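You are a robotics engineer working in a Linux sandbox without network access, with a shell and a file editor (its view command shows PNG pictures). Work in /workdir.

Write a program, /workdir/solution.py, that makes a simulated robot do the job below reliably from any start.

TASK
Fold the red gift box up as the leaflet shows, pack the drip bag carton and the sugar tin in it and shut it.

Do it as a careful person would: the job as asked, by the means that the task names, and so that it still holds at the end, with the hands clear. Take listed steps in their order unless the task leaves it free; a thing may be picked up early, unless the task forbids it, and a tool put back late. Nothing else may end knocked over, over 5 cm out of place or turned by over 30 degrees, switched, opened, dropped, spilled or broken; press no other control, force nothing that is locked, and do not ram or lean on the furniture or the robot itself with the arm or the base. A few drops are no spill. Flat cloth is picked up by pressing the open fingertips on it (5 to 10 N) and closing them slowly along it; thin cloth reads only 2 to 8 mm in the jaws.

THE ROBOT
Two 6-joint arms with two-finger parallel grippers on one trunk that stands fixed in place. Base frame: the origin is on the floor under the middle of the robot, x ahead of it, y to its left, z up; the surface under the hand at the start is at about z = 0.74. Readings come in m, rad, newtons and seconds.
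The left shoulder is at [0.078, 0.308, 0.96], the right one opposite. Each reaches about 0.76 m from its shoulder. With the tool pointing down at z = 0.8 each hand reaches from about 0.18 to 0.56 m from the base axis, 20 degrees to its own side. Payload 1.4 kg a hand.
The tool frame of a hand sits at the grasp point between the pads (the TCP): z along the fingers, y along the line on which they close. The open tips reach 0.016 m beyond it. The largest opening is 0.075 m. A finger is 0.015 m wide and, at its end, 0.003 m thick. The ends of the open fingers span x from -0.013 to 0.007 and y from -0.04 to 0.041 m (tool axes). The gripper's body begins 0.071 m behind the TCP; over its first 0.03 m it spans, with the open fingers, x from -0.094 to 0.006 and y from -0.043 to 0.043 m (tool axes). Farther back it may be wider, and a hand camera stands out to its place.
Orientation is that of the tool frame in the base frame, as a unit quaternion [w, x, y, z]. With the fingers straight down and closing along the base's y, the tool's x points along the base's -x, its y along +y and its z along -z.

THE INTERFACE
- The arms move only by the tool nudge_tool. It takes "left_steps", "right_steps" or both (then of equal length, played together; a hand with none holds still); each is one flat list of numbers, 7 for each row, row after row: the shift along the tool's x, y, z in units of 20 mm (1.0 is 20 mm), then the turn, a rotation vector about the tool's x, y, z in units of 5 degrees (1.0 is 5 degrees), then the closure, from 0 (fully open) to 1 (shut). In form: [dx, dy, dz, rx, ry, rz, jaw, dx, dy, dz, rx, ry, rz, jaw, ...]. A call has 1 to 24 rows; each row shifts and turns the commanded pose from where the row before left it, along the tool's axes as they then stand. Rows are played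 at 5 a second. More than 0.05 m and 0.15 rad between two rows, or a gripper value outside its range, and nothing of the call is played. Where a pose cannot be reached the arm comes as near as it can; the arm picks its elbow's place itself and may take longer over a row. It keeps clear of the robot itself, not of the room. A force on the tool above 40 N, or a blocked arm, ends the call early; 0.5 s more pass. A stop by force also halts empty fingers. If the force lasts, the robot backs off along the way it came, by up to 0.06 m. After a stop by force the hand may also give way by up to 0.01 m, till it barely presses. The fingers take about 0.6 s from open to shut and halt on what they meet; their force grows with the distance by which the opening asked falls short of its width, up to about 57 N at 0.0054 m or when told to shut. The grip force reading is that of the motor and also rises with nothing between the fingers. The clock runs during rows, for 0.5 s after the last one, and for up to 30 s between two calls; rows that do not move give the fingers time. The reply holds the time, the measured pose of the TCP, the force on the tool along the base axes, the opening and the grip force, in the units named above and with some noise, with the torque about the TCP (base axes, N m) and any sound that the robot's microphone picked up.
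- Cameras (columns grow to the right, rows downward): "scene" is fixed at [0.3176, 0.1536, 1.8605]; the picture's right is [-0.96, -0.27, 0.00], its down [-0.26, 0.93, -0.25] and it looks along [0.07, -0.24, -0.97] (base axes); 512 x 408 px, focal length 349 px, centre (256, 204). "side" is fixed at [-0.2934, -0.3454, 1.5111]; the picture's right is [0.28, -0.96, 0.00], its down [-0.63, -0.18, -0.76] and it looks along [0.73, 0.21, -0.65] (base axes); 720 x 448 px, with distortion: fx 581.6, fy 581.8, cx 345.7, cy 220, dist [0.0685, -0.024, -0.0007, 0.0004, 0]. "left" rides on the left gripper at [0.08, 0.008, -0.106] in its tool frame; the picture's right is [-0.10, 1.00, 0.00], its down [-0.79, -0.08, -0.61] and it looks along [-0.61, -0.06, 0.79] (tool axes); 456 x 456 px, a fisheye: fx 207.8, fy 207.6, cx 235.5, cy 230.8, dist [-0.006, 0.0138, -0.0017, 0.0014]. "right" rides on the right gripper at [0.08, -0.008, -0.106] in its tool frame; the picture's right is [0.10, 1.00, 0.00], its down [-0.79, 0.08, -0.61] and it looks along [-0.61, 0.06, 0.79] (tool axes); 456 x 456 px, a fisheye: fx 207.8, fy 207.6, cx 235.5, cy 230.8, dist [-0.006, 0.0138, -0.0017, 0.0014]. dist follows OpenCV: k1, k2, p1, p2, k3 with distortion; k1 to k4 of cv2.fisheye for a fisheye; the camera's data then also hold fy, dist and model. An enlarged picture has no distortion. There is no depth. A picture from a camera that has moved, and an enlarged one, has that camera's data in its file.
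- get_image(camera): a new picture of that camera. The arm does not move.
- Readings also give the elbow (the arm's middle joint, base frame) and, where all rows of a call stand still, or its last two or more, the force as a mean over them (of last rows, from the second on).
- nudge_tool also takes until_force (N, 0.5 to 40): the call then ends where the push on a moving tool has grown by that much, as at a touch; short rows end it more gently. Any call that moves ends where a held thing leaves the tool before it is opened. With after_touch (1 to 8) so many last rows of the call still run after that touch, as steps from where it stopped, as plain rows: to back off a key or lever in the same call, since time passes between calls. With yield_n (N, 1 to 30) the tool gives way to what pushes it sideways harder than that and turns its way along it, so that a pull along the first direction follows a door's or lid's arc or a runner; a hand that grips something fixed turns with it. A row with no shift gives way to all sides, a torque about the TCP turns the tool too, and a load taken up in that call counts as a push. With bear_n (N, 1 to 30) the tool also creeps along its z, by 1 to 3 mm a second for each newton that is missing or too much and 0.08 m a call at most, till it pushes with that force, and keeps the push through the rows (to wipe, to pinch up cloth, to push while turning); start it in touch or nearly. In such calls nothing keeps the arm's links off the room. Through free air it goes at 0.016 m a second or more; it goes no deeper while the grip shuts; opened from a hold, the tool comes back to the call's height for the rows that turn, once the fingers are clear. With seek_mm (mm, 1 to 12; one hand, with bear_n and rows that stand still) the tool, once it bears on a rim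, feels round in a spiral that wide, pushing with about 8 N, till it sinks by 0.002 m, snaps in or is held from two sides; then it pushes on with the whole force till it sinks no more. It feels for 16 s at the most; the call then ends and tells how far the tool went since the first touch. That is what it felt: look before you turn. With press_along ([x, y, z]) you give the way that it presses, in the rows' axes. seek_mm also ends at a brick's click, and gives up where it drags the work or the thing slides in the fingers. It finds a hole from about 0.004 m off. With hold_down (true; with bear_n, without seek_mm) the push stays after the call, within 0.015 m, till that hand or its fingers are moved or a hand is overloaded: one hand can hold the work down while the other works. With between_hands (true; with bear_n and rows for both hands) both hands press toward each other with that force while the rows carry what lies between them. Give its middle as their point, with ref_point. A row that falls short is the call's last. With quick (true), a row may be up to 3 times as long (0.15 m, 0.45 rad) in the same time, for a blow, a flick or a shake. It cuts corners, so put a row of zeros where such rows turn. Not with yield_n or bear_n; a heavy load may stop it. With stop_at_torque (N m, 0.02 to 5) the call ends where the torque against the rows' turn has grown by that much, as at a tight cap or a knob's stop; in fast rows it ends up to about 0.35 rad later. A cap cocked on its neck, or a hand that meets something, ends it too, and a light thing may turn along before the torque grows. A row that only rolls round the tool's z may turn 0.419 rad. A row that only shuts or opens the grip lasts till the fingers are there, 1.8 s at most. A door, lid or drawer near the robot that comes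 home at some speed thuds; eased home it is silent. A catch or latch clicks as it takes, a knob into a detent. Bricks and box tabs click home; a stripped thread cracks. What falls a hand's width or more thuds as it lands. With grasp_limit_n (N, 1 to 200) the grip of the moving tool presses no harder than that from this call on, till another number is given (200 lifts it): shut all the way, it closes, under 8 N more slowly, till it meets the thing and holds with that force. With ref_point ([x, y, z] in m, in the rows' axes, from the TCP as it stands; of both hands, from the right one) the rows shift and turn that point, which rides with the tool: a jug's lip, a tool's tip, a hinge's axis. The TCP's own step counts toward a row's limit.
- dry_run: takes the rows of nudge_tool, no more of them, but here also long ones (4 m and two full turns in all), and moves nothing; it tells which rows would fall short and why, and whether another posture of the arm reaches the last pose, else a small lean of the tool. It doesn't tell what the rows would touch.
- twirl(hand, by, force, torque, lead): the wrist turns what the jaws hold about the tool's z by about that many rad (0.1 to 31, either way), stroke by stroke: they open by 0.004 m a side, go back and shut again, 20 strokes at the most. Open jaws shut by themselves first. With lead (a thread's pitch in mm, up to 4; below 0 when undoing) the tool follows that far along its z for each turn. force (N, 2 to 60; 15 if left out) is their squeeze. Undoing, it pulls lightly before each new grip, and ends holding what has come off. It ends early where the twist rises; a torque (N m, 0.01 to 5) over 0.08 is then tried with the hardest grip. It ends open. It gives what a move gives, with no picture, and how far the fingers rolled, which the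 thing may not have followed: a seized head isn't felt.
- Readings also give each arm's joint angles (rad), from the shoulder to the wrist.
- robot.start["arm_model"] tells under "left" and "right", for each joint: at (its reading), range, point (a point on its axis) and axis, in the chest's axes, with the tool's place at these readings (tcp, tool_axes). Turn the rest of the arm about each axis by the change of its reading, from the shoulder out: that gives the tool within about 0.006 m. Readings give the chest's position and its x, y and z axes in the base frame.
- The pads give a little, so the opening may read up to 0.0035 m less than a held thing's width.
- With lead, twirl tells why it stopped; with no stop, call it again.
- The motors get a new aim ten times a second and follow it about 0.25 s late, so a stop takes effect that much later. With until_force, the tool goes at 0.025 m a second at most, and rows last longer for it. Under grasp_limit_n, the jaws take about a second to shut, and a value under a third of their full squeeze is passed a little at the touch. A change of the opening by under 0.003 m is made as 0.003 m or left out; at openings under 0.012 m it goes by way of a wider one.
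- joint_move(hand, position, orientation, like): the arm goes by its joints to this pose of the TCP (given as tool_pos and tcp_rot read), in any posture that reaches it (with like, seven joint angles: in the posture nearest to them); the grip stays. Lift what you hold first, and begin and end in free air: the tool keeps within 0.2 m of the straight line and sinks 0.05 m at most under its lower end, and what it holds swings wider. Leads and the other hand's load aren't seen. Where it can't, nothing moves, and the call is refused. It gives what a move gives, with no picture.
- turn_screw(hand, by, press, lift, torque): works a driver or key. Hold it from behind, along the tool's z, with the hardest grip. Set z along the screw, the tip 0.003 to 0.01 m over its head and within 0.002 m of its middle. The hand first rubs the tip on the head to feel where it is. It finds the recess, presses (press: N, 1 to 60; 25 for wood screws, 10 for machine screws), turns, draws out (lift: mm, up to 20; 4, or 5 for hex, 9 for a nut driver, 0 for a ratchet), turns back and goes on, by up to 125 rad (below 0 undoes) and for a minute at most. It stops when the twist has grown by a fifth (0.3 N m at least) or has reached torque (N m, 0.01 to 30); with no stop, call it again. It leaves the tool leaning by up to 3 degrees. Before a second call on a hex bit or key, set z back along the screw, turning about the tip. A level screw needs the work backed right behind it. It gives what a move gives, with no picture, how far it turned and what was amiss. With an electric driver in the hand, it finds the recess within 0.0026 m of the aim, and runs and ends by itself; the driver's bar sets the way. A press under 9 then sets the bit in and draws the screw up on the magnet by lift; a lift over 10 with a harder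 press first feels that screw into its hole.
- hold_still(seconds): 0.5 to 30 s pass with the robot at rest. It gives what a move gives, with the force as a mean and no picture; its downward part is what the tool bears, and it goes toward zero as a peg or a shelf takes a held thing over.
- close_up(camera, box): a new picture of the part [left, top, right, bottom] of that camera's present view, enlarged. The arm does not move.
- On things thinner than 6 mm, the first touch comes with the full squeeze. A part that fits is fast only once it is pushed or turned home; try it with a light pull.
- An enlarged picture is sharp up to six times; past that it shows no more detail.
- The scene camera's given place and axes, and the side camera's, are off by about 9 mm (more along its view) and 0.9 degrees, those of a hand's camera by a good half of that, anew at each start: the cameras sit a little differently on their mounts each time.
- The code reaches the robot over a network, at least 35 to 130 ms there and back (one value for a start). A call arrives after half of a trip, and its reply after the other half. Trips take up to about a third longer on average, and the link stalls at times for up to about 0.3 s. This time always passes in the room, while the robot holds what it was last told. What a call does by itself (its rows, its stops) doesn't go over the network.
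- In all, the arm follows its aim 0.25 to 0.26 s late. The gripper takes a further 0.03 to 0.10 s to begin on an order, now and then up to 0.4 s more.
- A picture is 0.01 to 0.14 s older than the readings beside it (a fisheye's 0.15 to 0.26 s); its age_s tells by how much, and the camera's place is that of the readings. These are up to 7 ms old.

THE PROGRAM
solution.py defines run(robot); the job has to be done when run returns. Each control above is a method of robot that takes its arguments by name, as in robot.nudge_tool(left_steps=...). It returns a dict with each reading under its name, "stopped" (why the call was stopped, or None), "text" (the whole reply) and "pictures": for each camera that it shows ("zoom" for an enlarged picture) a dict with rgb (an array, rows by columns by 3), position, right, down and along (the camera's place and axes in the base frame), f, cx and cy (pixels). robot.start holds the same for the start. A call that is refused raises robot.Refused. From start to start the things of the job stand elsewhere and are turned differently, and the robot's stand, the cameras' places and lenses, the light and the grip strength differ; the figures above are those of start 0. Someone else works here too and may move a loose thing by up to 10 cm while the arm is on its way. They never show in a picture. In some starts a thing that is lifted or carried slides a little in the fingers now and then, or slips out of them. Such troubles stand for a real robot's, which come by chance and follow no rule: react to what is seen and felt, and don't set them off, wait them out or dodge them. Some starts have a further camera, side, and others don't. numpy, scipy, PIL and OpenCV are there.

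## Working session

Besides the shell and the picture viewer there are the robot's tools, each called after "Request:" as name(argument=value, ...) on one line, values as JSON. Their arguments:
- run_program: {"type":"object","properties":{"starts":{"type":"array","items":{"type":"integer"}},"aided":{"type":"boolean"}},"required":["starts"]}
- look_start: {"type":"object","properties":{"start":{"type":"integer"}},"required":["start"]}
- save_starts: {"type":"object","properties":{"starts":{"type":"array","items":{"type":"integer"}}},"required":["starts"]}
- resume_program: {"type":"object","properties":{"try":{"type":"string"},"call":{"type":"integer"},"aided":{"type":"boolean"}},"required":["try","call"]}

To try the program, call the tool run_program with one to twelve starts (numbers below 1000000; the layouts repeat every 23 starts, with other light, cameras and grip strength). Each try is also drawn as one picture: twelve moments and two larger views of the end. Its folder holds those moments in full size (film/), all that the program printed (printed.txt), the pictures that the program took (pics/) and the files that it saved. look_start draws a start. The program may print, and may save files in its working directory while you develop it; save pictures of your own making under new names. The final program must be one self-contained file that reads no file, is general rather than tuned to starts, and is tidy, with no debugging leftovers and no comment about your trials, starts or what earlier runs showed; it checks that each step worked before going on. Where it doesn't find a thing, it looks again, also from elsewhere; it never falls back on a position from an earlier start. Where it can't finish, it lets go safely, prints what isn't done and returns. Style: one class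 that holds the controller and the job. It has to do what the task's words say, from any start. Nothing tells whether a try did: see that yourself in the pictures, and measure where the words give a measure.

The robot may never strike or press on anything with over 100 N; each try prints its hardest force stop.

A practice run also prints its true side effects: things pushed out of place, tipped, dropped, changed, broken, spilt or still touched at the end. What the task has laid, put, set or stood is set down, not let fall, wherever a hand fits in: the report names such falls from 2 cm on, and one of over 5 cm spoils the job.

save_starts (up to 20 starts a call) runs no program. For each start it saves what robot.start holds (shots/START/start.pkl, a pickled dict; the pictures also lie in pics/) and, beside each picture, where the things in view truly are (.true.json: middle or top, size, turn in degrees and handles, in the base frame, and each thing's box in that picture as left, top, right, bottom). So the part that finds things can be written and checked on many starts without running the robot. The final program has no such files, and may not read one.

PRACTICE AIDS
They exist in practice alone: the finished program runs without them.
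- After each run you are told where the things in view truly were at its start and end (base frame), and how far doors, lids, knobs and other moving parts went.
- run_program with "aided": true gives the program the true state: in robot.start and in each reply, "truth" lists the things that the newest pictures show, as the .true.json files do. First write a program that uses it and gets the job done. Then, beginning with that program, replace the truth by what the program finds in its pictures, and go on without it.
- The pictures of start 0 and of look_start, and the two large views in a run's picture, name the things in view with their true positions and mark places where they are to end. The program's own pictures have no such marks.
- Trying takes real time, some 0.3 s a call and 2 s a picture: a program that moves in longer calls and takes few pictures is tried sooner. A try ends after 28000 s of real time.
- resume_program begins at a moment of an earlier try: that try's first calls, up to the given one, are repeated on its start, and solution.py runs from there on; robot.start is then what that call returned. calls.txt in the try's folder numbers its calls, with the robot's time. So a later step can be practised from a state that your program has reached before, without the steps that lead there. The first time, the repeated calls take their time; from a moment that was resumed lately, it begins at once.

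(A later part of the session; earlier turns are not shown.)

View /workdir/m0.png

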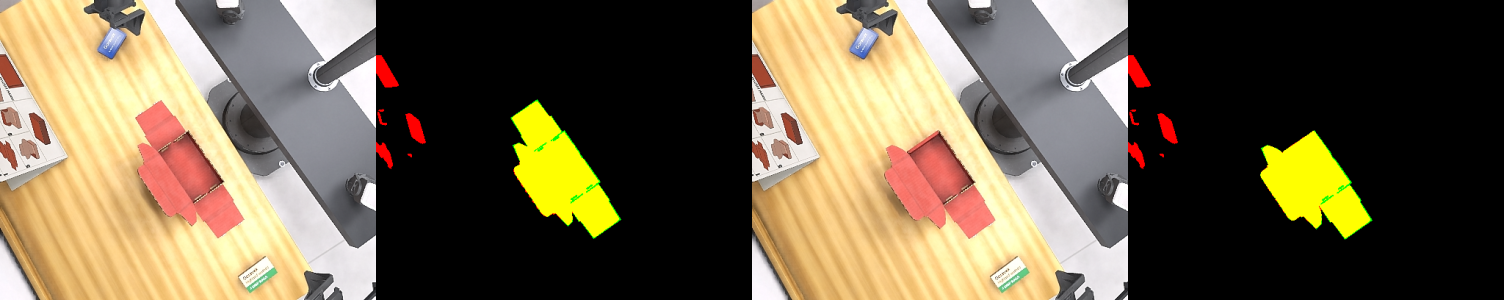

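```bash
cd /workdir; cat > R <<'E'
#!/bin/bash
# ./R run : retries per start
for d in /workdir/runs/$1_start*; do echo -n "${d##*start}: "; grep -E "^>> [a-z_]+ [0-9]" $d/log.txt | grep -v drag_blank | sed 's/>> //' | tr '\n' ','; echo " | short $(grep -c SHORT $d/log.txt) stop $(grep -c STOPPED $d/log.txt) views $(grep -c views= $d/log.txt)"; done
E
chmod +x R; awk 'length>120' src/*.py; ./mk - < main.tmp
```

```text
(no output)
```

Request:
run_program(starts=[92,116,120,125,126,127,130,131,132,134,135,137], aided=true)

```text
start 92: the program ran to its end; ended at 1 s after 1 calls; force stops 0; side effects: none; picture: runs/093_start92/film.png
truly, at the start (base frame, m): red gift box middle [0.478, -0.076, 0.745], turned -97.0 degrees; drip bag carton middle [0.609, 0.228, 0.752], turned 20.0 degrees; red gift box inside top [0.482, -0.077, 0.746], turned -97.0 degrees; sugar tin middle [0.293, -0.398, 0.752], turned -60.0 degrees; red gift box right front ear middle [0.382, -0.179, 0.745], turned to -0.0 degrees (shut 90.0, open 0.0); red gift box right inner wall middle [0.454, -0.263, 0.745], turned to 0.0 degrees (shut 90.0, open 0.0); red gift box right wall top middle [0.458, -0.231, 0.745], turned to 0.0 degrees (shut 90.0, open 0.0); red gift box right outer wall middle [0.462, -0.198, 0.745], turned to -0.0 degrees (shut 90.0, open 0.0); red gift box front wall middle [0.396, -0.066, 0.745], turned to 0.0 degrees (shut 90.0, open 0.0); red gift box right back ear middle [0.545, -0.2, 0.745], turned to 0.0 degrees (shut 90.0, open 0.0); red gift box back wall middle [0.561, -0.087, 0.745], turned to -0.0 degrees (shut 90.0, open 0.0); red gift box right lid wing middle [0.629, -0.2, 0.745], turned to 0.0 degrees (shut 90.0, open 0.0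); leaflet middle [0.64, -0.488, 0.876], turned -119.0 degrees; red gift box left front ear middle [0.411, 0.047, 0.745], turned to -0.0 degrees (shut 90.0, open 0.0); red gift box lid middle [0.642, -0.098, 0.745], turned to -0.0 degrees (shut 90.0, open 0.0); red gift box left outer wall middle [0.494, 0.046, 0.745], turned to -0.0 degrees (shut 90.0, open 0.0)
truly, at the end (base frame, m): red gift box middle [0.478, -0.076, 0.745], turned -97.0 degrees; drip bag carton middle [0.609, 0.228, 0.752], turned 20.0 degrees; red gift box inside top [0.482, -0.077, 0.746], turned -97.0 degrees; sugar tin middle [0.293, -0.398, 0.752], turned -60.0 degrees; red gift box right front ear middle [0.382, -0.179, 0.745], turned to -0.0 degrees (shut 90.0, open 0.0); red gift box right inner wall middle [0.454, -0.263, 0.745], turned to 0.0 degrees (shut 90.0, open 0.0); red gift box right wall top middle [0.458, -0.231, 0.745], turned to 0.0 degrees (shut 90.0, open 0.0); red gift box right outer wall middle [0.462, -0.198, 0.745], turned to -0.0 degrees (shut 90.0, open 0.0); red gift box front wall middle [0.396, -0.066, 0.745], turned to 0.0 degrees (shut 90.0, open 0.0); red gift box right back ear middle [0.545, -0.2, 0.745], turned to 0.0 degrees (shut 90.0, open 0.0); red gift box back wall middle [0.561, -0.087, 0.745], turned to -0.0 degrees (shut 90.0, open 0.0); red gift box right lid wing middle [0.629, -0.2, 0.745], turned to 0.0 degrees (shut 90.0, open 0.0); leaflet middle [0.64, -0.488, 0.876], turned -119.0 degrees; red gift box left front ear middle [0.411, 0.047, 0.745], turned to -0.0 degrees (shut 90.0, open 0.0); red gift box lid middle [0.642, -0.098, 0.745], turned to -0.0 degrees (shut 90.0, open 0.0); red gift box left outer wall middle [0.494, 0.046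, 0.745], turned to -0.0 degrees (shut 90.0, open 0.0)
truly, parts that move: red gift box right front ear turns from 90 (shut) to 0 (open) degrees: -0 at the start, -0 to -0 on the way, -0 at the end; red gift box right inner wall turns from 90 (shut) to 0 (open) degrees: 0 at the start, 0 to 0 on the way, 0 at the end; red gift box right wall top turns from 90 (shut) to 0 (open) degrees: 0 at the start, 0 to 0 on the way, 0 at the end; red gift box right outer wall turns from 90 (shut) to 0 (open) degrees: -0 at the start, -0 to -0 on the way, -0 at the end; red gift box front wall turns from 90 (shut) to 0 (open) degrees: 0 at the start, 0 to 0 on the way, 0 at the end; red gift box right back ear turns from 90 (shut) to 0 (open) degrees: 0 at the start, 0 to 0 on the way, 0 at the end; red gift box back wall turns from 90 (shut) to 0 (open) degrees: -0 at the start, -0 to -0 on the way, -0 at the end; red gift box right lid wing turns from 90 (shut) to 0 (open) degrees: 0 at the start, 0 to 0 on the way, 0 at the end

start 116: the program ran to its end; ended at 1 s after 1 calls; force stops 0; side effects: none; picture: runs/093_start116/film.png
truly, at the start (base frame, m): red gift box middle [0.446, -0.007, 0.737], turned -59.0 degrees; drip bag carton middle [0.507, 0.315, 0.745], turned -146.0 degrees; red gift box inside top [0.45, -0.005, 0.739], turned -59.0 degrees; sugar tin middle [0.461, -0.354, 0.745], turned -160.0 degrees; red gift box left front ear middle [0.317, 0.048, 0.737], turned to -0.0 degrees (shut 90.0, open 0.0); red gift box left inner wall middle [0.348, 0.154, 0.737], turned to 0.0 degrees (shut 90.0, open 0.0); red gift box left wall top middle [0.365, 0.127, 0.737], turned to 0.0 degrees (shut 90.0, open 0.0); red gift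 box left outer wall middle [0.382, 0.098, 0.737], turned to -0.0 degrees (shut 90.0, open 0.0); red gift box front wall middle [0.375, -0.05, 0.737], turned to 0.0 degrees (shut 90.0, open 0.0); red gift box left back ear middle [0.457, 0.133, 0.737], turned to 0.0 degrees (shut 90.0, open 0.0); red gift box back wall middle [0.518, 0.037, 0.737], turned to -0.0 degrees (shut 90.0, open 0.0); red gift box left lid wing middle [0.534, 0.168, 0.737], turned to 0.0 degrees (shut 90.0, open 0.0); red gift box right front ear middle [0.435, -0.146, 0.737], turned to -0.0 degrees (shut 90.0, open 0.0); red gift box right outer wall middle [0.51, -0.112, 0.737], turned to -0.0 degrees (shut 90.0, open 0.0); red gift box lid middle [0.588, 0.079, 0.737], turned to -0.0 degrees (shut 90.0, open 0.0)
truly, at the end (base frame, m): red gift box middle [0.446, -0.007, 0.737], turned -59.0 degrees; drip bag carton middle [0.507, 0.315, 0.745], turned -146.0 degrees; red gift box inside top [0.45, -0.005, 0.739], turned -59.0 degrees; sugar tin middle [0.461, -0.354, 0.745], turned -160.0 degrees; red gift box left front ear middle [0.317, 0.048, 0.737], turned to -0.0 degrees (shut 90.0, open 0.0); red gift box left inner wall middle [0.348, 0.154, 0.737], turned to 0.0 degrees (shut 90.0, open 0.0); red gift box left wall top middle [0.365, 0.127, 0.737], turned to 0.0 degrees (shut 90.0, open 0.0); red gift box left outer wall middle [0.382, 0.098, 0.737], turned to -0.0 degrees (shut 90.0, open 0.0); red gift box front wall middle [0.375, -0.05, 0.737], turned to 0.0 degrees (shut 90.0, open 0.0); red gift box left back ear middle [0.457, 0.133, 0.737], turned to 0.0 degrees (shut 90.0, open 0.0); red gift box back wall middle [0.518, 0.037, 0.737], turned to -0.0 degrees (shut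 90.0, open 0.0); red gift box left lid wing middle [0.534, 0.168, 0.737], turned to 0.0 degrees (shut 90.0, open 0.0); red gift box right front ear middle [0.435, -0.146, 0.737], turned to -0.0 degrees (shut 90.0, open 0.0); red gift box right outer wall middle [0.51, -0.112, 0.737], turned to -0.0 degrees (shut 90.0, open 0.0); red gift box lid middle [0.588, 0.079, 0.737], turned to -0.0 degrees (shut 90.0, open 0.0)
truly, parts that move: red gift box left front ear turns from 90 (shut) to 0 (open) degrees: -0 at the start, -0 to -0 on the way, -0 at the end; red gift box left inner wall turns from 90 (shut) to 0 (open) degrees: 0 at the start, 0 to 0 on the way, 0 at the end; red gift box left wall top turns from 90 (shut) to 0 (open) degrees: 0 at the start, 0 to 0 on the way, 0 at the end; red gift box left outer wall turns from 90 (shut) to 0 (open) degrees: -0 at the start, -0 to -0 on the way, -0 at the end; red gift box front wall turns from 90 (shut) to 0 (open) degrees: 0 at the start, 0 to 0 on the way, 0 at the end; red gift box left back ear turns from 90 (shut) to 0 (open) degrees: 0 at the start, 0 to 0 on the way, 0 at the end; red gift box back wall turns from 90 (shut) to 0 (open) degrees: -0 at the start, -0 to -0 on the way, -0 at the end; red gift box left lid wing turns from 90 (shut) to 0 (open) degrees: 0 at the start, 0 to 0 on the way, 0 at the end

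start 120: the program ran to its end; ended at 1 s after 1 calls; force stops 0; side effects: none; picture: runs/093_start120/film.png
truly, at the start (base frame, m): red gift box middle [0.436, -0.041, 0.75], turned -61.0 degrees; drip bag carton middle [0.412, 0.249, 0.757], turned -156.0 degrees; red gift box inside top [0.44, -0.039, 0.751], turned -61.0 degrees; sugar tin middle [0.654, -0.212, 0.757], turned 38.0 degrees; red gift box left inner wall middle [0.345, 0.124, 0.75], turned to 0.0 degrees (shut 90.0, open 0.0); red gift box left wall top middle [0.361, 0.096, 0.75], turned to 0.0 degrees (shut 90.0, open 0.0); red gift box left outer wall middle [0.377, 0.067, 0.75], turned to -0.0 degrees (shut 90.0, open 0.0); red gift box left front ear middle [0.31, 0.019, 0.75], turned to -0.0 degrees (shut 90.0, open 0.0); red gift box left back ear middle [0.453, 0.099, 0.75], turned to 0.0 degrees (shut 90.0, open 0.0); red gift box front wall middle [0.364, -0.081, 0.75], turned to 0.0 degrees (shut 90.0, open 0.0); red gift box right front ear middle [0.42, -0.18, 0.75], turned to -0.0 degrees (shut 90.0, open 0.0); red gift box left lid wing middle [0.531, 0.13, 0.75], turned to 0.0 degrees (shut 90.0, open 0.0); red gift box back wall middle [0.51, 0.0, 0.75], turned to -0.0 degrees (shut 90.0, open 0.0); red gift box right outer wall middle [0.496, -0.148, 0.75], turned to -0.0 degrees (shut 90.0, open 0.0); red gift box right wall top middle [0.512, -0.177, 0.75], turned to 0.0 degrees (shut 90.0, open 0.0); red gift box lid middle [0.581, 0.04, 0.75], turned to -0.0 degrees (shut 90.0, open 0.0)
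truly, at the end (base frame, m): red gift box middle [0.436, -0.041, 0.75], turned -61.0 degrees; drip bag carton middle [0.412, 0.249, 0.757], turned -156.0 degrees; red gift box inside top [0.44, -0.039, 0.751], turned -61.0 degrees; sugar tin middle [0.654, -0.212, 0.757], turned 38.0 degrees; red gift box left inner wall middle [0.345, 0.124, 0.75], turned to 0.0 degrees (shut 90.0, open 0.0); red gift box left wall top middle [0.361, 0.096, 0.75], turned to 0.0 degrees (shut 90.0, open 0.0); red gift box left outer wall middle [0.377, 0.067, 0.75], turned to -0.0 degrees (shut 90.0, open 0.0); red gift box left front ear middle [0.31, 0.019, 0.75], turned to -0.0 degrees (shut 90.0, open 0.0); red gift box left back ear middle [0.453, 0.099, 0.75], turned to 0.0 degrees (shut 90.0, open 0.0); red gift box front wall middle [0.364, -0.081, 0.75], turned to 0.0 degrees (shut 90.0, open 0.0); red gift box right front ear middle [0.42, -0.18, 0.75], turned to -0.0 degrees (shut 90.0, open 0.0); red gift box left lid wing middle [0.531, 0.13, 0.75], turned to 0.0 degrees (shut 90.0, open 0.0); red gift box back wall middle [0.51, 0.0, 0.75], turned to -0.0 degrees (shut 90.0, open 0.0); red gift box right outer wall middle [0.496, -0.148, 0.75], turned to -0.0 degrees (shut 90.0, open 0.0); red gift box right wall top middle [0.512, -0.177, 0.75], turned to 0.0 degrees (shut 90.0, open 0.0); red gift box lid middle [0.581, 0.04, 0.75], turned to -0.0 degrees (shut 90.0, open 0.0)
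truly, parts that move: red gift box left inner wall turns from 90 (shut) to 0 (open) degrees: 0 at the start, 0 to 0 on the way, 0 at the end; red gift box left wall top turns from 90 (shut) to 0 (open) degrees: 0 at the start, 0 to 0 on the way, 0 at the end; red gift box left outer wall turns from 90 (shut) to 0 (open) degrees: -0 at the start, -0 to -0 on the way, -0 at the end; red gift box left front ear turns from 90 (shut) to 0 (open) degrees: -0 at the start, -0 to -0 on the way, -0 at the end; red gift box left back ear turns from 90 (shut) to 0 (open) degrees: 0 at the start, 0 to 0 on the way, 0 at the end; red gift box front wall turns from 90 (shut) to 0 (open) degrees: 0 at the start, 0 to 0 on the way, 0 at the end; red gift box right front ear turns from 90 (shut) to 0 (open) degrees: -0 at the start, -0 to -0 on the way, -0 at the end; red gift box left lid wing turns from 90 (shut) to 0 (open) degrees: 0 at the start, 0 to 0 on the way, 0 at the end

start 125: the program ran to its end; ended at 1 s after 1 calls; force stops 0; side effects: none; picture: runs/093_start125/film.png
truly, at the start (base frame, m): red gift box middle [0.391, 0.075, 0.735], turned -156.0 degrees; drip bag carton middle [0.296, 0.277, 0.743], turned -76.0 degrees; red gift box inside top [0.393, 0.071, 0.737], turned -156.0 degrees; sugar tin middle [0.332, -0.326, 0.743], turned 20.0 degrees; red gift box front wall middle [0.357, 0.15, 0.735], turned to 0.0 degrees (shut 90.0, open 0.0); red gift box right back ear middle [0.322, -0.047, 0.735], turned to 0.0 degrees (shut 90.0, open 0.0); red gift box right lid wing middle [0.366, -0.119, 0.735], turned to 0.0 degrees (shut 90.0, open 0.0); red gift box left front ear middle [0.46, 0.196, 0.735], turned to -0.0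 degrees (shut 90.0, open 0.0); red gift box right outer wall middle [0.279, 0.024, 0.735], turned to -0.0 degrees (shut 90.0, open 0.0); red gift box right wall top middle [0.249, 0.01, 0.735], turned to 0.0 degrees (shut 90.0, open 0.0); red gift box right inner wall middle [0.22, -0.003, 0.735], turned to 0.0 degrees (shut 90.0, open 0.0); red gift box right front ear middle [0.254, 0.102, 0.735], turned to -0.0 degrees (shut 90.0, open 0.0); red gift box back wall middle [0.426, -0.002, 0.735], turned to -0.0 degrees (shut 90.0, open 0.0); red gift box lid middle [0.46, -0.076, 0.735], turned to -0.0 degrees (shut 90.0, open 0.0); red gift box left outer wall middle [0.503, 0.126, 0.735], turned to -0.0 degrees (shut 90.0, open 0.0); red gift box tuck flap middle [0.492, -0.147, 0.735], turned to -0.0 degrees (shut 90.0, open 0.0)
truly, at the end (base frame, m): red gift box middle [0.391, 0.075, 0.735], turned -156.0 degrees; drip bag carton middle [0.296, 0.277, 0.743], turned -76.0 degrees; red gift box inside top [0.393, 0.071, 0.737], turned -156.0 degrees; sugar tin middle [0.332, -0.326, 0.743], turned 20.0 degrees; red gift box front wall middle [0.357, 0.15, 0.735], turned to 0.0 degrees (shut 90.0, open 0.0); red gift box right back ear middle [0.322, -0.047, 0.735], turned to 0.0 degrees (shut 90.0, open 0.0); red gift box right lid wing middle [0.366, -0.119, 0.735], turned to 0.0 degrees (shut 90.0, open 0.0); red gift box left front ear middle [0.46, 0.196, 0.735], turned to -0.0 degrees (shut 90.0, open 0.0); red gift box right outer wall middle [0.279, 0.024, 0.735], turned to -0.0 degrees (shut 90.0, open 0.0); red gift box right wall top middle [0.249, 0.01, 0.735], turned to 0.0 degrees (shut 90.0, open 0.0); red gift box right inner wall middle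 [0.22, -0.003, 0.735], turned to 0.0 degrees (shut 90.0, open 0.0); red gift box right front ear middle [0.254, 0.102, 0.735], turned to -0.0 degrees (shut 90.0, open 0.0); red gift box back wall middle [0.426, -0.002, 0.735], turned to -0.0 degrees (shut 90.0, open 0.0); red gift box lid middle [0.46, -0.076, 0.735], turned to -0.0 degrees (shut 90.0, open 0.0); red gift box left outer wall middle [0.503, 0.126, 0.735], turned to -0.0 degrees (shut 90.0, open 0.0); red gift box tuck flap middle [0.492, -0.147, 0.735], turned to -0.0 degrees (shut 90.0, open 0.0)
truly, parts that move: red gift box front wall turns from 90 (shut) to 0 (open) degrees: 0 at the start, 0 to 0 on the way, 0 at the end; red gift box right back ear turns from 90 (shut) to 0 (open) degrees: 0 at the start, 0 to 0 on the way, 0 at the end; red gift box right lid wing turns from 90 (shut) to 0 (open) degrees: 0 at the start, 0 to 0 on the way, 0 at the end; red gift box left front ear turns from 90 (shut) to 0 (open) degrees: -0 at the start, -0 to -0 on the way, -0 at the end; red gift box right outer wall turns from 90 (shut) to 0 (open) degrees: -0 at the start, -0 to -0 on the way, -0 at the end; red gift box right wall top turns from 90 (shut) to 0 (open) degrees: 0 at the start, 0 to 0 on the way, 0 at the end; red gift box right inner wall turns from 90 (shut) to 0 (open) degrees: 0 at the start, 0 to 0 on the way, 0 at the end; red gift box right front ear turns from 90 (shut) to 0 (open) degrees: -0 at the start, -0 to -0 on the way, -0 at the end

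start 126: the program ran to its end; ended at 1 s after 1 calls; force stops 0; side effects: none; picture: runs/093_start126/film.png
truly, at the start (base frame, m): red gift box middle [0.494, 0.01, 0.748], turned 45.0 degrees; drip bag carton middle [0.363, 0.36, 0.755], turned 77.0 degrees; red gift box inside top [0.491, 0.013, 0.749], turned 45.0 degrees; sugar tin middle [0.417, -0.281, 0.755], turned -50.0 degrees; red gift box left inner wall middle [0.36, -0.122, 0.748], turned to 0.0 degrees (shut 90.0, open 0.0); red gift box tuck flap middle [0.323, 0.183, 0.748], turned to -0.0 degrees (shut 90.0, open 0.0); red gift box left wall top middle [0.383, -0.099, 0.748], turned to 0.0 degrees (shut 90.0, open 0.0); red gift box left back ear middle [0.356, -0.011, 0.748], turned to 0.0 degrees (shut 90.0, open 0.0); red gift box lid middle [0.378, 0.128, 0.748], turned to -0.0 degrees (shut 90.0, open 0.0); red gift box left outer wall middle [0.407, -0.076, 0.748], turned to -0.0 degrees (shut 90.0, open 0.0); red gift box left lid wing middle [0.304, 0.055, 0.748], turned to 0.0 degrees (shut 90.0, open 0.0); red gift box right lid wing middle [0.451, 0.201, 0.748], turned to 0.0 degrees (shut 90.0, open 0.0); red gift box back wall middle [0.435, 0.07, 0.748], turned to -0.0 degrees (shut 90.0, open 0.0); red gift box left front ear middle [0.471, -0.128, 0.748], turned to -0.0 degrees (shut 90.0, open 0.0); red gift box right back ear middle [0.517, 0.149, 0.748], turned to 0.0 degrees (shut 90.0, open 0.0); red gift box front wall middle [0.553, -0.049, 0.748], turned to 0.0 degrees (shut 90.0, open 0.0)
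truly, at the end (base frame, m): red gift box middle [0.494, 0.01, 0.748], turned 45.0 degrees; drip bag carton middle [0.363, 0.36, 0.755], turned 77.0 degrees; red gift box inside top [0.491, 0.013, 0.749], turned 45.0 degrees; sugar tin middle [0.417, -0.281, 0.755], turned -50.0 degrees; red gift box left inner wall middle [0.36, -0.122, 0.748], turned to 0.0 degrees (shut 90.0, open 0.0); red gift box tuck flap middle [0.323, 0.183, 0.748], turned to -0.0 degrees (shut 90.0, open 0.0); red gift box left wall top middle [0.383, -0.099, 0.748], turned to 0.0 degrees (shut 90.0, open 0.0); red gift box left back ear middle [0.356, -0.011, 0.748], turned to 0.0 degrees (shut 90.0, open 0.0); red gift box lid middle [0.378, 0.128, 0.748], turned to -0.0 degrees (shut 90.0, open 0.0); red gift box left outer wall middle [0.407, -0.076, 0.748], turned to -0.0 degrees (shut 90.0, open 0.0); red gift box left lid wing middle [0.304, 0.055, 0.748], turned to 0.0 degrees (shut 90.0, open 0.0); red gift box right lid wing middle [0.451, 0.201, 0.748], turned to 0.0 degrees (shut 90.0, open 0.0); red gift box back wall middle [0.435, 0.07, 0.748], turned to -0.0 degrees (shut 90.0, open 0.0); red gift box left front ear middle [0.471, -0.128, 0.748], turned to -0.0 degrees (shut 90.0, open 0.0); red gift box right back ear middle [0.517, 0.149, 0.748], turned to 0.0 degrees (shut 90.0, open 0.0); red gift box front wall middle [0.553, -0.049, 0.748], turned to 0.0 degrees (shut 90.0, open 0.0)
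truly, parts that move: red gift box left inner wall turns from 90 (shut) to 0 (open) degrees: 0 at the start, 0 to 0 on the way, 0 at the end; red gift box tuck flap turns from 90 (shut) to 0 (open) degrees: -0 at the start, -0 to -0 on the way, -0 at the end; red gift box left wall top turns from 90 (shut) to 0 (open) degrees: 0 at the start, 0 to 0 on the way, 0 at the end; red gift box left back ear turns from 90 (shut) to 0 (open) degrees: 0 at the start, 0 to 0 on the way, 0 at the end; red gift box lid turns from 90 (shut) to 0 (open) degrees: -0 at the start, -0 to -0 on the way, -0 at the end; red gift box left outer wall turns from 90 (shut) to 0 (open) degrees: -0 at the start, -0 to -0 on the way, -0 at the end; red gift box left lid wing turns from 90 (shut) to 0 (open) degrees: 0 at the start, 0 to 0 on the way, 0 at the end; red gift box right lid wing turns from 90 (shut) to 0 (open) degrees: 0 at the start, 0 to 0 on the way, 0 at the end

start 127: the program ran to its end; ended at 1 s after 1 calls; force stops 0; side effects: none; picture: runs/093_start127/film.png
truly, at the start (base frame, m): red gift box middle [0.455, -0.039, 0.746], turned -60.0 degrees; drip bag carton middle [0.406, 0.241, 0.753], turned 102.0 degrees; red gift box inside top [0.459, -0.037, 0.747], turned -60.0 degrees; sugar tin middle [0.349, -0.364, 0.753], turned 79.0 degrees; red gift box left inner wall middle [0.36, 0.123, 0.746], turned to 0.0 degrees (shut 90.0, open 0.0); red gift box left wall top middle [0.376, 0.095, 0.746], turned to 0.0 degrees (shut 90.0, open 0.0); red gift box left outer wall middle [0.393, 0.067, 0.746], turned to -0.0 degrees (shut 90.0, open 0.0); red gift box left front ear middle [0.327, 0.017, 0.746], turned to -0.0 degrees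 (shut 90.0, open 0.0); red gift box front wall middle [0.384, -0.081, 0.746], turned to 0.0 degrees (shut 90.0, open 0.0); red gift box right front ear middle [0.442, -0.179, 0.746], turned to -0.0 degrees (shut 90.0, open 0.0); red gift box left back ear middle [0.469, 0.1, 0.746], turned to 0.0 degrees (shut 90.0, open 0.0); red gift box right outer wall middle [0.518, -0.145, 0.746], turned to -0.0 degrees (shut 90.0, open 0.0); red gift box left lid wing middle [0.546, 0.134, 0.746], turned to 0.0 degrees (shut 90.0, open 0.0); red gift box back wall middle [0.528, 0.003, 0.746], turned to -0.0 degrees (shut 90.0, open 0.0); red gift box right wall top middle [0.534, -0.174, 0.746], turned to 0.0 degrees (shut 90.0, open 0.0); red gift box right inner wall middle [0.551, -0.201, 0.746], turned to 0.0 degrees (shut 90.0, open 0.0)
truly, at the end (base frame, m): red gift box middle [0.455, -0.039, 0.746], turned -60.0 degrees; drip bag carton middle [0.406, 0.241, 0.753], turned 102.0 degrees; red gift box inside top [0.459, -0.037, 0.747], turned -60.0 degrees; sugar tin middle [0.349, -0.364, 0.753], turned 79.0 degrees; red gift box left inner wall middle [0.36, 0.123, 0.746], turned to 0.0 degrees (shut 90.0, open 0.0); red gift box left wall top middle [0.376, 0.095, 0.746], turned to 0.0 degrees (shut 90.0, open 0.0); red gift box left outer wall middle [0.393, 0.067, 0.746], turned to -0.0 degrees (shut 90.0, open 0.0); red gift box left front ear middle [0.327, 0.017, 0.746], turned to -0.0 degrees (shut 90.0, open 0.0); red gift box front wall middle [0.384, -0.081, 0.746], turned to 0.0 degrees (shut 90.0, open 0.0); red gift box right front ear middle [0.442, -0.179, 0.746], turned to -0.0 degrees (shut 90.0, open 0.0); red gift box left back ear middle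 [0.469, 0.1, 0.746], turned to 0.0 degrees (shut 90.0, open 0.0); red gift box right outer wall middle [0.518, -0.145, 0.746], turned to -0.0 degrees (shut 90.0, open 0.0); red gift box left lid wing middle [0.546, 0.134, 0.746], turned to 0.0 degrees (shut 90.0, open 0.0); red gift box back wall middle [0.528, 0.003, 0.746], turned to -0.0 degrees (shut 90.0, open 0.0); red gift box right wall top middle [0.534, -0.174, 0.746], turned to 0.0 degrees (shut 90.0, open 0.0); red gift box right inner wall middle [0.551, -0.201, 0.746], turned to 0.0 degrees (shut 90.0, open 0.0)
truly, parts that move: red gift box left inner wall turns from 90 (shut) to 0 (open) degrees: 0 at the start, 0 to 0 on the way, 0 at the end; red gift box left wall top turns from 90 (shut) to 0 (open) degrees: 0 at the start, 0 to 0 on the way, 0 at the end; red gift box left outer wall turns from 90 (shut) to 0 (open) degrees: -0 at the start, -0 to -0 on the way, -0 at the end; red gift box left front ear turns from 90 (shut) to 0 (open) degrees: -0 at the start, -0 to -0 on the way, -0 at the end; red gift box front wall turns from 90 (shut) to 0 (open) degrees: 0 at the start, 0 to 0 on the way, 0 at the end; red gift box right front ear turns from 90 (shut) to 0 (open) degrees: -0 at the start, -0 to -0 on the way, -0 at the end; red gift box left back ear turns from 90 (shut) to 0 (open) degrees: 0 at the start, 0 to 0 on the way, 0 at the end; red gift box right outer wall turns from 90 (shut) to 0 (open) degrees: -0 at the start, -0 to -0 on the way, -0 at the end

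start 130: the program ran to its end; ended at 1 s after 1 calls; force stops 0; side effects: none; picture: runs/093_start130/film.png
truly, at the start (base frame, m): red gift box middle [0.315, -0.066, 0.743], turned -125.0 degrees; drip bag carton middle [0.386, 0.316, 0.751], turned 177.0 degrees; red gift box inside top [0.318, -0.068, 0.745], turned -125.0 degrees; sugar tin middle [0.406, -0.397, 0.751], turned -25.0 degrees; red gift box left front ear middle [0.314, 0.075, 0.743], turned to -0.0 degrees (shut 90.0, open 0.0); red gift box left outer wall middle [0.386, 0.035, 0.743], turned to -0.0 degrees (shut 90.0, open 0.0); red gift box left wall top middle [0.405, 0.061, 0.743], turned to 0.0 degrees (shut 90.0, open 0.0); red gift box left inner wall middle [0.424, 0.088, 0.743], turned to 0.0 degrees (shut 90.0, open 0.0); red gift box front wall middle [0.247, -0.017, 0.743], turned to 0.0 degrees (shut 90.0, open 0.0); red gift box left back ear middle [0.448, -0.021, 0.743], turned to 0.0 degrees (shut 90.0, open 0.0); red gift box back wall middle [0.383, -0.114, 0.743], turned to -0.0 degrees (shut 90.0, open 0.0); red gift box right front ear middle [0.182, -0.111, 0.743], turned to -0.0 degrees (shut 90.0, open 0.0); red gift box left lid wing middle [0.51, -0.077, 0.743], turned to 0.0 degrees (shut 90.0, open 0.0); red gift box right outer wall middle [0.244, -0.166, 0.743], turned to -0.0 degrees (shut 90.0, open 0.0); red gift box lid middle [0.45, -0.162, 0.743], turned to -0.0 degrees (shut 90.0, open 0.0); red gift box right inner wall middle [0.206, -0.219, 0.743], turned to 0.0 degrees (shut 90.0, open 0.0)
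truly, at the end (base frame, m): red gift box middle [0.315, -0.066, 0.743], turned -125.0 degrees; drip bag carton middle [0.386, 0.316, 0.751], turned 177.0 degrees; red gift box inside top [0.318, -0.068, 0.745], turned -125.0 degrees; sugar tin middle [0.406, -0.397, 0.751], turned -25.0 degrees; red gift box left front ear middle [0.314, 0.075, 0.743], turned to -0.0 degrees (shut 90.0, open 0.0); red gift box left outer wall middle [0.386, 0.035, 0.743], turned to -0.0 degrees (shut 90.0, open 0.0); red gift box left wall top middle [0.405, 0.061, 0.743], turned to 0.0 degrees (shut 90.0, open 0.0); red gift box left inner wall middle [0.424, 0.088, 0.743], turned to 0.0 degrees (shut 90.0, open 0.0); red gift box front wall middle [0.247, -0.017, 0.743], turned to 0.0 degrees (shut 90.0, open 0.0); red gift box left back ear middle [0.448, -0.021, 0.743], turned to 0.0 degrees (shut 90.0, open 0.0); red gift box back wall middle [0.383, -0.114, 0.743], turned to -0.0 degrees (shut 90.0, open 0.0); red gift box right front ear middle [0.182, -0.111, 0.743], turned to -0.0 degrees (shut 90.0, open 0.0); red gift box left lid wing middle [0.51, -0.077, 0.743], turned to 0.0 degrees (shut 90.0, open 0.0); red gift box right outer wall middle [0.244, -0.166, 0.743], turned to -0.0 degrees (shut 90.0, open 0.0); red gift box lid middle [0.45, -0.162, 0.743], turned to -0.0 degrees (shut 90.0, open 0.0); red gift box right inner wall middle [0.206, -0.219, 0.743], turned to 0.0 degrees (shut 90.0, open 0.0)
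truly, parts that move: red gift box left front ear turns from 90 (shut) to 0 (open) degrees: -0 at the start, -0 to -0 on the way, -0 at the end; red gift box left outer wall turns from 90 (shut) to 0 (open) degrees: -0 at the start, -0 to -0 on the way, -0 at the end; red gift box left wall top turns from 90 (shut) to 0 (open) degrees: 0 at the start, 0 to 0 on the way, 0 at the end; red gift box left inner wall turns from 90 (shut) to 0 (open) degrees: 0 at the start, 0 to 0 on the way, 0 at the end; red gift box front wall turns from 90 (shut) to 0 (open) degrees: 0 at the start, 0 to 0 on the way, 0 at the end; red gift box left back ear turns from 90 (shut) to 0 (open) degrees: 0 at the start, 0 to 0 on the way, 0 at the end; red gift box back wall turns from 90 (shut) to 0 (open) degrees: -0 at the start, -0 to -0 on the way, -0 at the end; red gift box right front ear turns from 90 (shut) to 0 (open) degrees: -0 at the start, -0 to -0 on the way, -0 at the end

start 131: the program ran to its end; ended at 1 s after 1 calls; force stops 0; side effects: none; picture: runs/093_start131/film.png
truly, at the start (base frame, m): red gift box middle [0.468, 0.072, 0.737], turned -87.0 degrees; drip bag carton middle [0.386, 0.417, 0.745], turned -130.0 degrees; red gift box inside top [0.472, 0.072, 0.739], turned -87.0 degrees; sugar tin middle [0.488, -0.264, 0.745], turned 111.0 degrees; red gift box left front ear middle [0.38, 0.181, 0.737], turned to -0.0 degrees (shut 90.0, open 0.0); red gift box right front ear middle [0.392, -0.046, 0.737], turned to -0.0 degrees (shut 90.0, open 0.0); red gift box left outer wall middle [0.461, 0.195, 0.737], turned to -0.0 degrees (shut 90.0, open 0.0); red gift box left wall top middle [0.459, 0.227, 0.737], turned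 to 0.0 degrees (shut 90.0, open 0.0); red gift box front wall middle [0.385, 0.067, 0.737], turned to 0.0 degrees (shut 90.0, open 0.0); red gift box left inner wall middle [0.457, 0.26, 0.737], turned to 0.0 degrees (shut 90.0, open 0.0); red gift box right wall top middle [0.477, -0.084, 0.737], turned to 0.0 degrees (shut 90.0, open 0.0); red gift box right inner wall middle [0.479, -0.116, 0.737], turned to 0.0 degrees (shut 90.0, open 0.0); red gift box right outer wall middle [0.475, -0.051, 0.737], turned to -0.0 degrees (shut 90.0, open 0.0); red gift box left back ear middle [0.544, 0.19, 0.737], turned to 0.0 degrees (shut 90.0, open 0.0); red gift box back wall middle [0.552, 0.076, 0.737], turned to -0.0 degrees (shut 90.0, open 0.0); red gift box right back ear middle [0.556, -0.037, 0.737], turned to 0.0 degrees (shut 90.0, open 0.0)
truly, at the end (base frame, m): red gift box middle [0.468, 0.072, 0.737], turned -87.0 degrees; drip bag carton middle [0.386, 0.417, 0.745], turned -130.0 degrees; red gift box inside top [0.472, 0.072, 0.739], turned -87.0 degrees; sugar tin middle [0.488, -0.264, 0.745], turned 111.0 degrees; red gift box left front ear middle [0.38, 0.181, 0.737], turned to -0.0 degrees (shut 90.0, open 0.0); red gift box right front ear middle [0.392, -0.046, 0.737], turned to -0.0 degrees (shut 90.0, open 0.0); red gift box left outer wall middle [0.461, 0.195, 0.737], turned to -0.0 degrees (shut 90.0, open 0.0); red gift box left wall top middle [0.459, 0.227, 0.737], turned to 0.0 degrees (shut 90.0, open 0.0); red gift box front wall middle [0.385, 0.067, 0.737], turned to 0.0 degrees (shut 90.0, open 0.0); red gift box left inner wall middle [0.457, 0.26, 0.737], turned to 0.0 degrees (shut 90.0, open 0.0); red gift box right wall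 top middle [0.477, -0.084, 0.737], turned to 0.0 degrees (shut 90.0, open 0.0); red gift box right inner wall middle [0.479, -0.116, 0.737], turned to 0.0 degrees (shut 90.0, open 0.0); red gift box right outer wall middle [0.475, -0.051, 0.737], turned to -0.0 degrees (shut 90.0, open 0.0); red gift box left back ear middle [0.544, 0.19, 0.737], turned to 0.0 degrees (shut 90.0, open 0.0); red gift box back wall middle [0.552, 0.076, 0.737], turned to -0.0 degrees (shut 90.0, open 0.0); red gift box right back ear middle [0.556, -0.037, 0.737], turned to 0.0 degrees (shut 90.0, open 0.0)
truly, parts that move: red gift box left front ear turns from 90 (shut) to 0 (open) degrees: -0 at the start, -0 to -0 on the way, -0 at the end; red gift box right front ear turns from 90 (shut) to 0 (open) degrees: -0 at the start, -0 to -0 on the way, -0 at the end; red gift box left outer wall turns from 90 (shut) to 0 (open) degrees: -0 at the start, -0 to -0 on the way, -0 at the end; red gift box left wall top turns from 90 (shut) to 0 (open) degrees: 0 at the start, 0 to 0 on the way, 0 at the end; red gift box front wall turns from 90 (shut) to 0 (open) degrees: 0 at the start, 0 to 0 on the way, 0 at the end; red gift box left inner wall turns from 90 (shut) to 0 (open) degrees: 0 at the start, 0 to 0 on the way, 0 at the end; red gift box right wall top turns from 90 (shut) to 0 (open) degrees: 0 at the start, 0 to 0 on the way, 0 at the end; red gift box right inner wall turns from 90 (shut) to 0 (open) degrees: 0 at the start, 0 to 0 on the way, 0 at the end

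start 132: the program ran to its end; ended at 1 s after 1 calls; force stops 0; side effects: none; picture: runs/093_start132/film.png
truly, at the start (base frame, m): red gift box middle [0.453, 0.034, 0.747], turned -119.0 degrees; drip bag carton middle [0.445, 0.295, 0.755], turned -78.0 degrees; red gift box inside top [0.457, 0.032, 0.749], turned -119.0 degrees; sugar tin middle [0.56, -0.33, 0.755], turned 86.0 degrees; red gift box front wall middle [0.38, 0.074, 0.747], turned to 0.0 degrees (shut 90.0, open 0.0); red gift box right front ear middle [0.327, -0.027, 0.747], turned to -0.0 degrees (shut 90.0, open 0.0); red gift box left front ear middle [0.435, 0.173, 0.747], turned to -0.0 degrees (shut 90.0, open 0.0); red gift box right outer wall middle [0.395, -0.074, 0.747], turned to -0.0 degrees (shut 90.0, open 0.0); red gift box right wall top middle [0.379, -0.103, 0.747], turned to 0.0 degrees (shut 90.0, open 0.0); red gift box right inner wall middle [0.364, -0.131, 0.747], turned to 0.0 degrees (shut 90.0, open 0.0); red gift box left outer wall middle [0.512, 0.142, 0.747], turned to -0.0 degrees (shut 90.0, open 0.0); red gift box left wall top middle [0.528, 0.171, 0.747], turned to 0.0 degrees (shut 90.0, open 0.0); red gift box back wall middle [0.527, -0.006, 0.747], turned to -0.0 degrees (shut 90.0, open 0.0); red gift box right back ear middle [0.471, -0.105, 0.747], turned to 0.0 degrees (shut 90.0, open 0.0); red gift box left inner wall middle [0.543, 0.199, 0.747], turned to 0.0 degrees (shut 90.0, open 0.0); red gift box left back ear middle [0.58, 0.095, 0.747], turned to 0.0 degrees (shut 90.0, open 0.0)
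truly, at the end (base frame, m): red gift box middle [0.453, 0.034, 0.747], turned -119.0 degrees; drip bag carton middle [0.445, 0.295, 0.755], turned -78.0 degrees; red gift box inside top [0.457, 0.032, 0.749], turned -119.0 degrees; sugar tin middle [0.56, -0.33, 0.755], turned 86.0 degrees; red gift box front wall middle [0.38, 0.074, 0.747], turned to 0.0 degrees (shut 90.0, open 0.0); red gift box right front ear middle [0.327, -0.027, 0.747], turned to -0.0 degrees (shut 90.0, open 0.0); red gift box left front ear middle [0.435, 0.173, 0.747], turned to -0.0 degrees (shut 90.0, open 0.0); red gift box right outer wall middle [0.395, -0.074, 0.747], turned to -0.0 degrees (shut 90.0, open 0.0); red gift box right wall top middle [0.379, -0.103, 0.747], turned to 0.0 degrees (shut 90.0, open 0.0); red gift box right inner wall middle [0.364, -0.131, 0.747], turned to 0.0 degrees (shut 90.0, open 0.0); red gift box left outer wall middle [0.512, 0.142, 0.747], turned to -0.0 degrees (shut 90.0, open 0.0); red gift box left wall top middle [0.528, 0.171, 0.747], turned to 0.0 degrees (shut 90.0, open 0.0); red gift box back wall middle [0.527, -0.006, 0.747], turned to -0.0 degrees (shut 90.0, open 0.0); red gift box right back ear middle [0.471, -0.105, 0.747], turned to 0.0 degrees (shut 90.0, open 0.0); red gift box left inner wall middle [0.543, 0.199, 0.747], turned to 0.0 degrees (shut 90.0, open 0.0); red gift box left back ear middle [0.58, 0.095, 0.747], turned to 0.0 degrees (shut 90.0, open 0.0)
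truly, parts that move: red gift box front wall turns from 90 (shut) to 0 (open) degrees: 0 at the start, 0 to 0 on the way, 0 at the end; red gift box right front ear turns from 90 (shut) to 0 (open) degrees: -0 at the start, -0 to -0 on the way, -0 at the end; red gift box left front ear turns from 90 (shut) to 0 (open) degrees: -0 at the start, -0 to -0 on the way, -0 at the end; red gift box right outer wall turns from 90 (shut) to 0 (open) degrees: -0 at the start, -0 to -0 on the way, -0 at the end; red gift box right wall top turns from 90 (shut) to 0 (open) degrees: 0 at the start, 0 to 0 on the way, 0 at the end; red gift box right inner wall turns from 90 (shut) to 0 (open) degrees: 0 at the start, 0 to 0 on the way, 0 at the end; red gift box left outer wall turns from 90 (shut) to 0 (open) degrees: -0 at the start, -0 to -0 on the way, -0 at the end; red gift box left wall top turns from 90 (shut) to 0 (open) degrees: 0 at the start, 0 to 0 on the way, 0 at the end

start 134: the program ran to its end; ended at 1 s after 1 calls; force stops 0; side effects: none; picture: runs/093_start134/film.png
truly, at the start (base frame, m): red gift box middle [0.477, -0.127, 0.747], turned -102.0 degrees; drip bag carton middle [0.622, 0.164, 0.755], turned 149.0 degrees; red gift box inside top [0.481, -0.128, 0.749], turned -102.0 degrees; sugar tin middle [0.4, -0.504, 0.755], turned 148.0 degrees; red gift box right front ear middle [0.373, -0.221, 0.747], turned to -0.0 degrees (shut 90.0, open 0.0); red gift box right wall top middle [0.444, -0.279, 0.747], turned to 0.0 degrees (shut 90.0, open 0.0); red gift box right outer wall middle [0.451, -0.247, 0.747], turned to -0.0 degrees (shut 90.0, open 0.0); red gift box right inner wall middle [0.437, -0.311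, 0.747], turned to 0.0 degrees (shut 90.0, open 0.0); red gift box front wall middle [0.395, -0.11, 0.747], turned to 0.0 degrees (shut 90.0, open 0.0); red gift box right back ear middle [0.533, -0.255, 0.747], turned to 0.0 degrees (shut 90.0, open 0.0); red gift box back wall middle [0.558, -0.144, 0.747], turned to -0.0 degrees (shut 90.0, open 0.0); red gift box left front ear middle [0.42, 0.001, 0.747], turned to -0.0 degrees (shut 90.0, open 0.0); red gift box left outer wall middle [0.502, -0.007, 0.747], turned to -0.0 degrees (shut 90.0, open 0.0); red gift box right lid wing middle [0.617, -0.263, 0.747], turned to 0.0 degrees (shut 90.0, open 0.0); red gift box left wall top middle [0.509, 0.026, 0.747], turned to 0.0 degrees (shut 90.0, open 0.0); red gift box lid middle [0.638, -0.161, 0.747], turned to -0.0 degrees (shut 90.0, open 0.0)
truly, at the end (base frame, m): red gift box middle [0.477, -0.127, 0.747], turned -102.0 degrees; drip bag carton middle [0.622, 0.164, 0.755], turned 149.0 degrees; red gift box inside top [0.481, -0.128, 0.749], turned -102.0 degrees; sugar tin middle [0.4, -0.504, 0.755], turned 148.0 degrees; red gift box right front ear middle [0.373, -0.221, 0.747], turned to -0.0 degrees (shut 90.0, open 0.0); red gift box right wall top middle [0.444, -0.279, 0.747], turned to 0.0 degrees (shut 90.0, open 0.0); red gift box right outer wall middle [0.451, -0.247, 0.747], turned to -0.0 degrees (shut 90.0, open 0.0); red gift box right inner wall middle [0.437, -0.311, 0.747], turned to 0.0 degrees (shut 90.0, open 0.0); red gift box front wall middle [0.395, -0.11, 0.747], turned to 0.0 degrees (shut 90.0, open 0.0); red gift box right back ear middle [0.533, -0.255, 0.747], turned to 0.0 degrees (shut 90.0, open 0.0); red gift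 box back wall middle [0.558, -0.144, 0.747], turned to -0.0 degrees (shut 90.0, open 0.0); red gift box left front ear middle [0.42, 0.001, 0.747], turned to -0.0 degrees (shut 90.0, open 0.0); red gift box left outer wall middle [0.502, -0.007, 0.747], turned to -0.0 degrees (shut 90.0, open 0.0); red gift box right lid wing middle [0.617, -0.263, 0.747], turned to 0.0 degrees (shut 90.0, open 0.0); red gift box left wall top middle [0.509, 0.026, 0.747], turned to 0.0 degrees (shut 90.0, open 0.0); red gift box lid middle [0.638, -0.161, 0.747], turned to -0.0 degrees (shut 90.0, open 0.0)
truly, parts that move: red gift box right front ear turns from 90 (shut) to 0 (open) degrees: -0 at the start, -0 to -0 on the way, -0 at the end; red gift box right wall top turns from 90 (shut) to 0 (open) degrees: 0 at the start, 0 to 0 on the way, 0 at the end; red gift box right outer wall turns from 90 (shut) to 0 (open) degrees: -0 at the start, -0 to -0 on the way, -0 at the end; red gift box right inner wall turns from 90 (shut) to 0 (open) degrees: 0 at the start, 0 to 0 on the way, 0 at the end; red gift box front wall turns from 90 (shut) to 0 (open) degrees: 0 at the start, 0 to 0 on the way, 0 at the end; red gift box right back ear turns from 90 (shut) to 0 (open) degrees: 0 at the start, 0 to 0 on the way, 0 at the end; red gift box back wall turns from 90 (shut) to 0 (open) degrees: -0 at the start, -0 to -0 on the way, -0 at the end; red gift box left front ear turns from 90 (shut) to 0 (open) degrees: -0 at the start, -0 to -0 on the way, -0 at the end

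start 135: the program ran to its end; ended at 1 s after 1 calls; force stops 0; side effects: none; picture: runs/093_start135/film.png
truly, at the start (base frame, m): red gift box middle [0.402, -0.038, 0.75], turned -139.0 degrees; drip bag carton middle [0.358, 0.25, 0.758], turned 63.0 degrees; red gift box inside top [0.405, -0.041, 0.752], turned -139.0 degrees; sugar tin middle [0.383, -0.338, 0.758], turned 166.0 degrees; red gift box right back ear middle [0.371, -0.174, 0.75], turned to 0.0 degrees (shut 90.0, open 0.0); red gift box right wall top middle [0.285, -0.14, 0.75], turned to 0.0 degrees (shut 90.0, open 0.0); red gift box right inner wall middle [0.261, -0.161, 0.75], turned to 0.0 degrees (shut 90.0, open 0.0); red gift box right outer wall middle [0.31, -0.119, 0.75], turned to -0.0 degrees (shut 90.0, open 0.0); red gift box right lid wing middle [0.433, -0.231, 0.75], turned to 0.0 degrees (shut 90.0, open 0.0); red gift box back wall middle [0.457, -0.101, 0.75], turned to -0.0 degrees (shut 90.0, open 0.0); red gift box right front ear middle [0.263, -0.051, 0.75], turned to -0.0 degrees (shut 90.0, open 0.0); red gift box lid middle [0.511, -0.163, 0.75], turned to -0.0 degrees (shut 90.0, open 0.0); red gift box tuck flap middle [0.563, -0.221, 0.75], turned to -0.0 degrees (shut 90.0, open 0.0); red gift box front wall middle [0.348, 0.025, 0.75], turned to 0.0 degrees (shut 90.0, open 0.0); red gift box left back ear middle [0.542, -0.025, 0.75], turned to 0.0 degrees (shut 90.0, open 0.0); red gift box left lid wing middle [0.589, -0.095, 0.75], turned to 0.0 degrees (shut 90.0, open 0.0)
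truly, at the end (base frame, m): red gift box middle [0.402, -0.038, 0.75], turned -139.0 degrees; drip bag carton middle [0.358, 0.25, 0.758], turned 63.0 degrees; red gift box inside top [0.405, -0.041, 0.752], turned -139.0 degrees; sugar tin middle [0.383, -0.338, 0.758], turned 166.0 degrees; red gift box right back ear middle [0.371, -0.174, 0.75], turned to 0.0 degrees (shut 90.0, open 0.0); red gift box right wall top middle [0.285, -0.14, 0.75], turned to 0.0 degrees (shut 90.0, open 0.0); red gift box right inner wall middle [0.261, -0.161, 0.75], turned to 0.0 degrees (shut 90.0, open 0.0); red gift box right outer wall middle [0.31, -0.119, 0.75], turned to -0.0 degrees (shut 90.0, open 0.0); red gift box right lid wing middle [0.433, -0.231, 0.75], turned to 0.0 degrees (shut 90.0, open 0.0); red gift box back wall middle [0.457, -0.101, 0.75], turned to -0.0 degrees (shut 90.0, open 0.0); red gift box right front ear middle [0.263, -0.051, 0.75], turned to -0.0 degrees (shut 90.0, open 0.0); red gift box lid middle [0.511, -0.163, 0.75], turned to -0.0 degrees (shut 90.0, open 0.0); red gift box tuck flap middle [0.563, -0.221, 0.75], turned to -0.0 degrees (shut 90.0, open 0.0); red gift box front wall middle [0.348, 0.025, 0.75], turned to 0.0 degrees (shut 90.0, open 0.0); red gift box left back ear middle [0.542, -0.025, 0.75], turned to 0.0 degrees (shut 90.0, open 0.0); red gift box left lid wing middle [0.589, -0.095, 0.75], turned to 0.0 degrees (shut 90.0, open 0.0)
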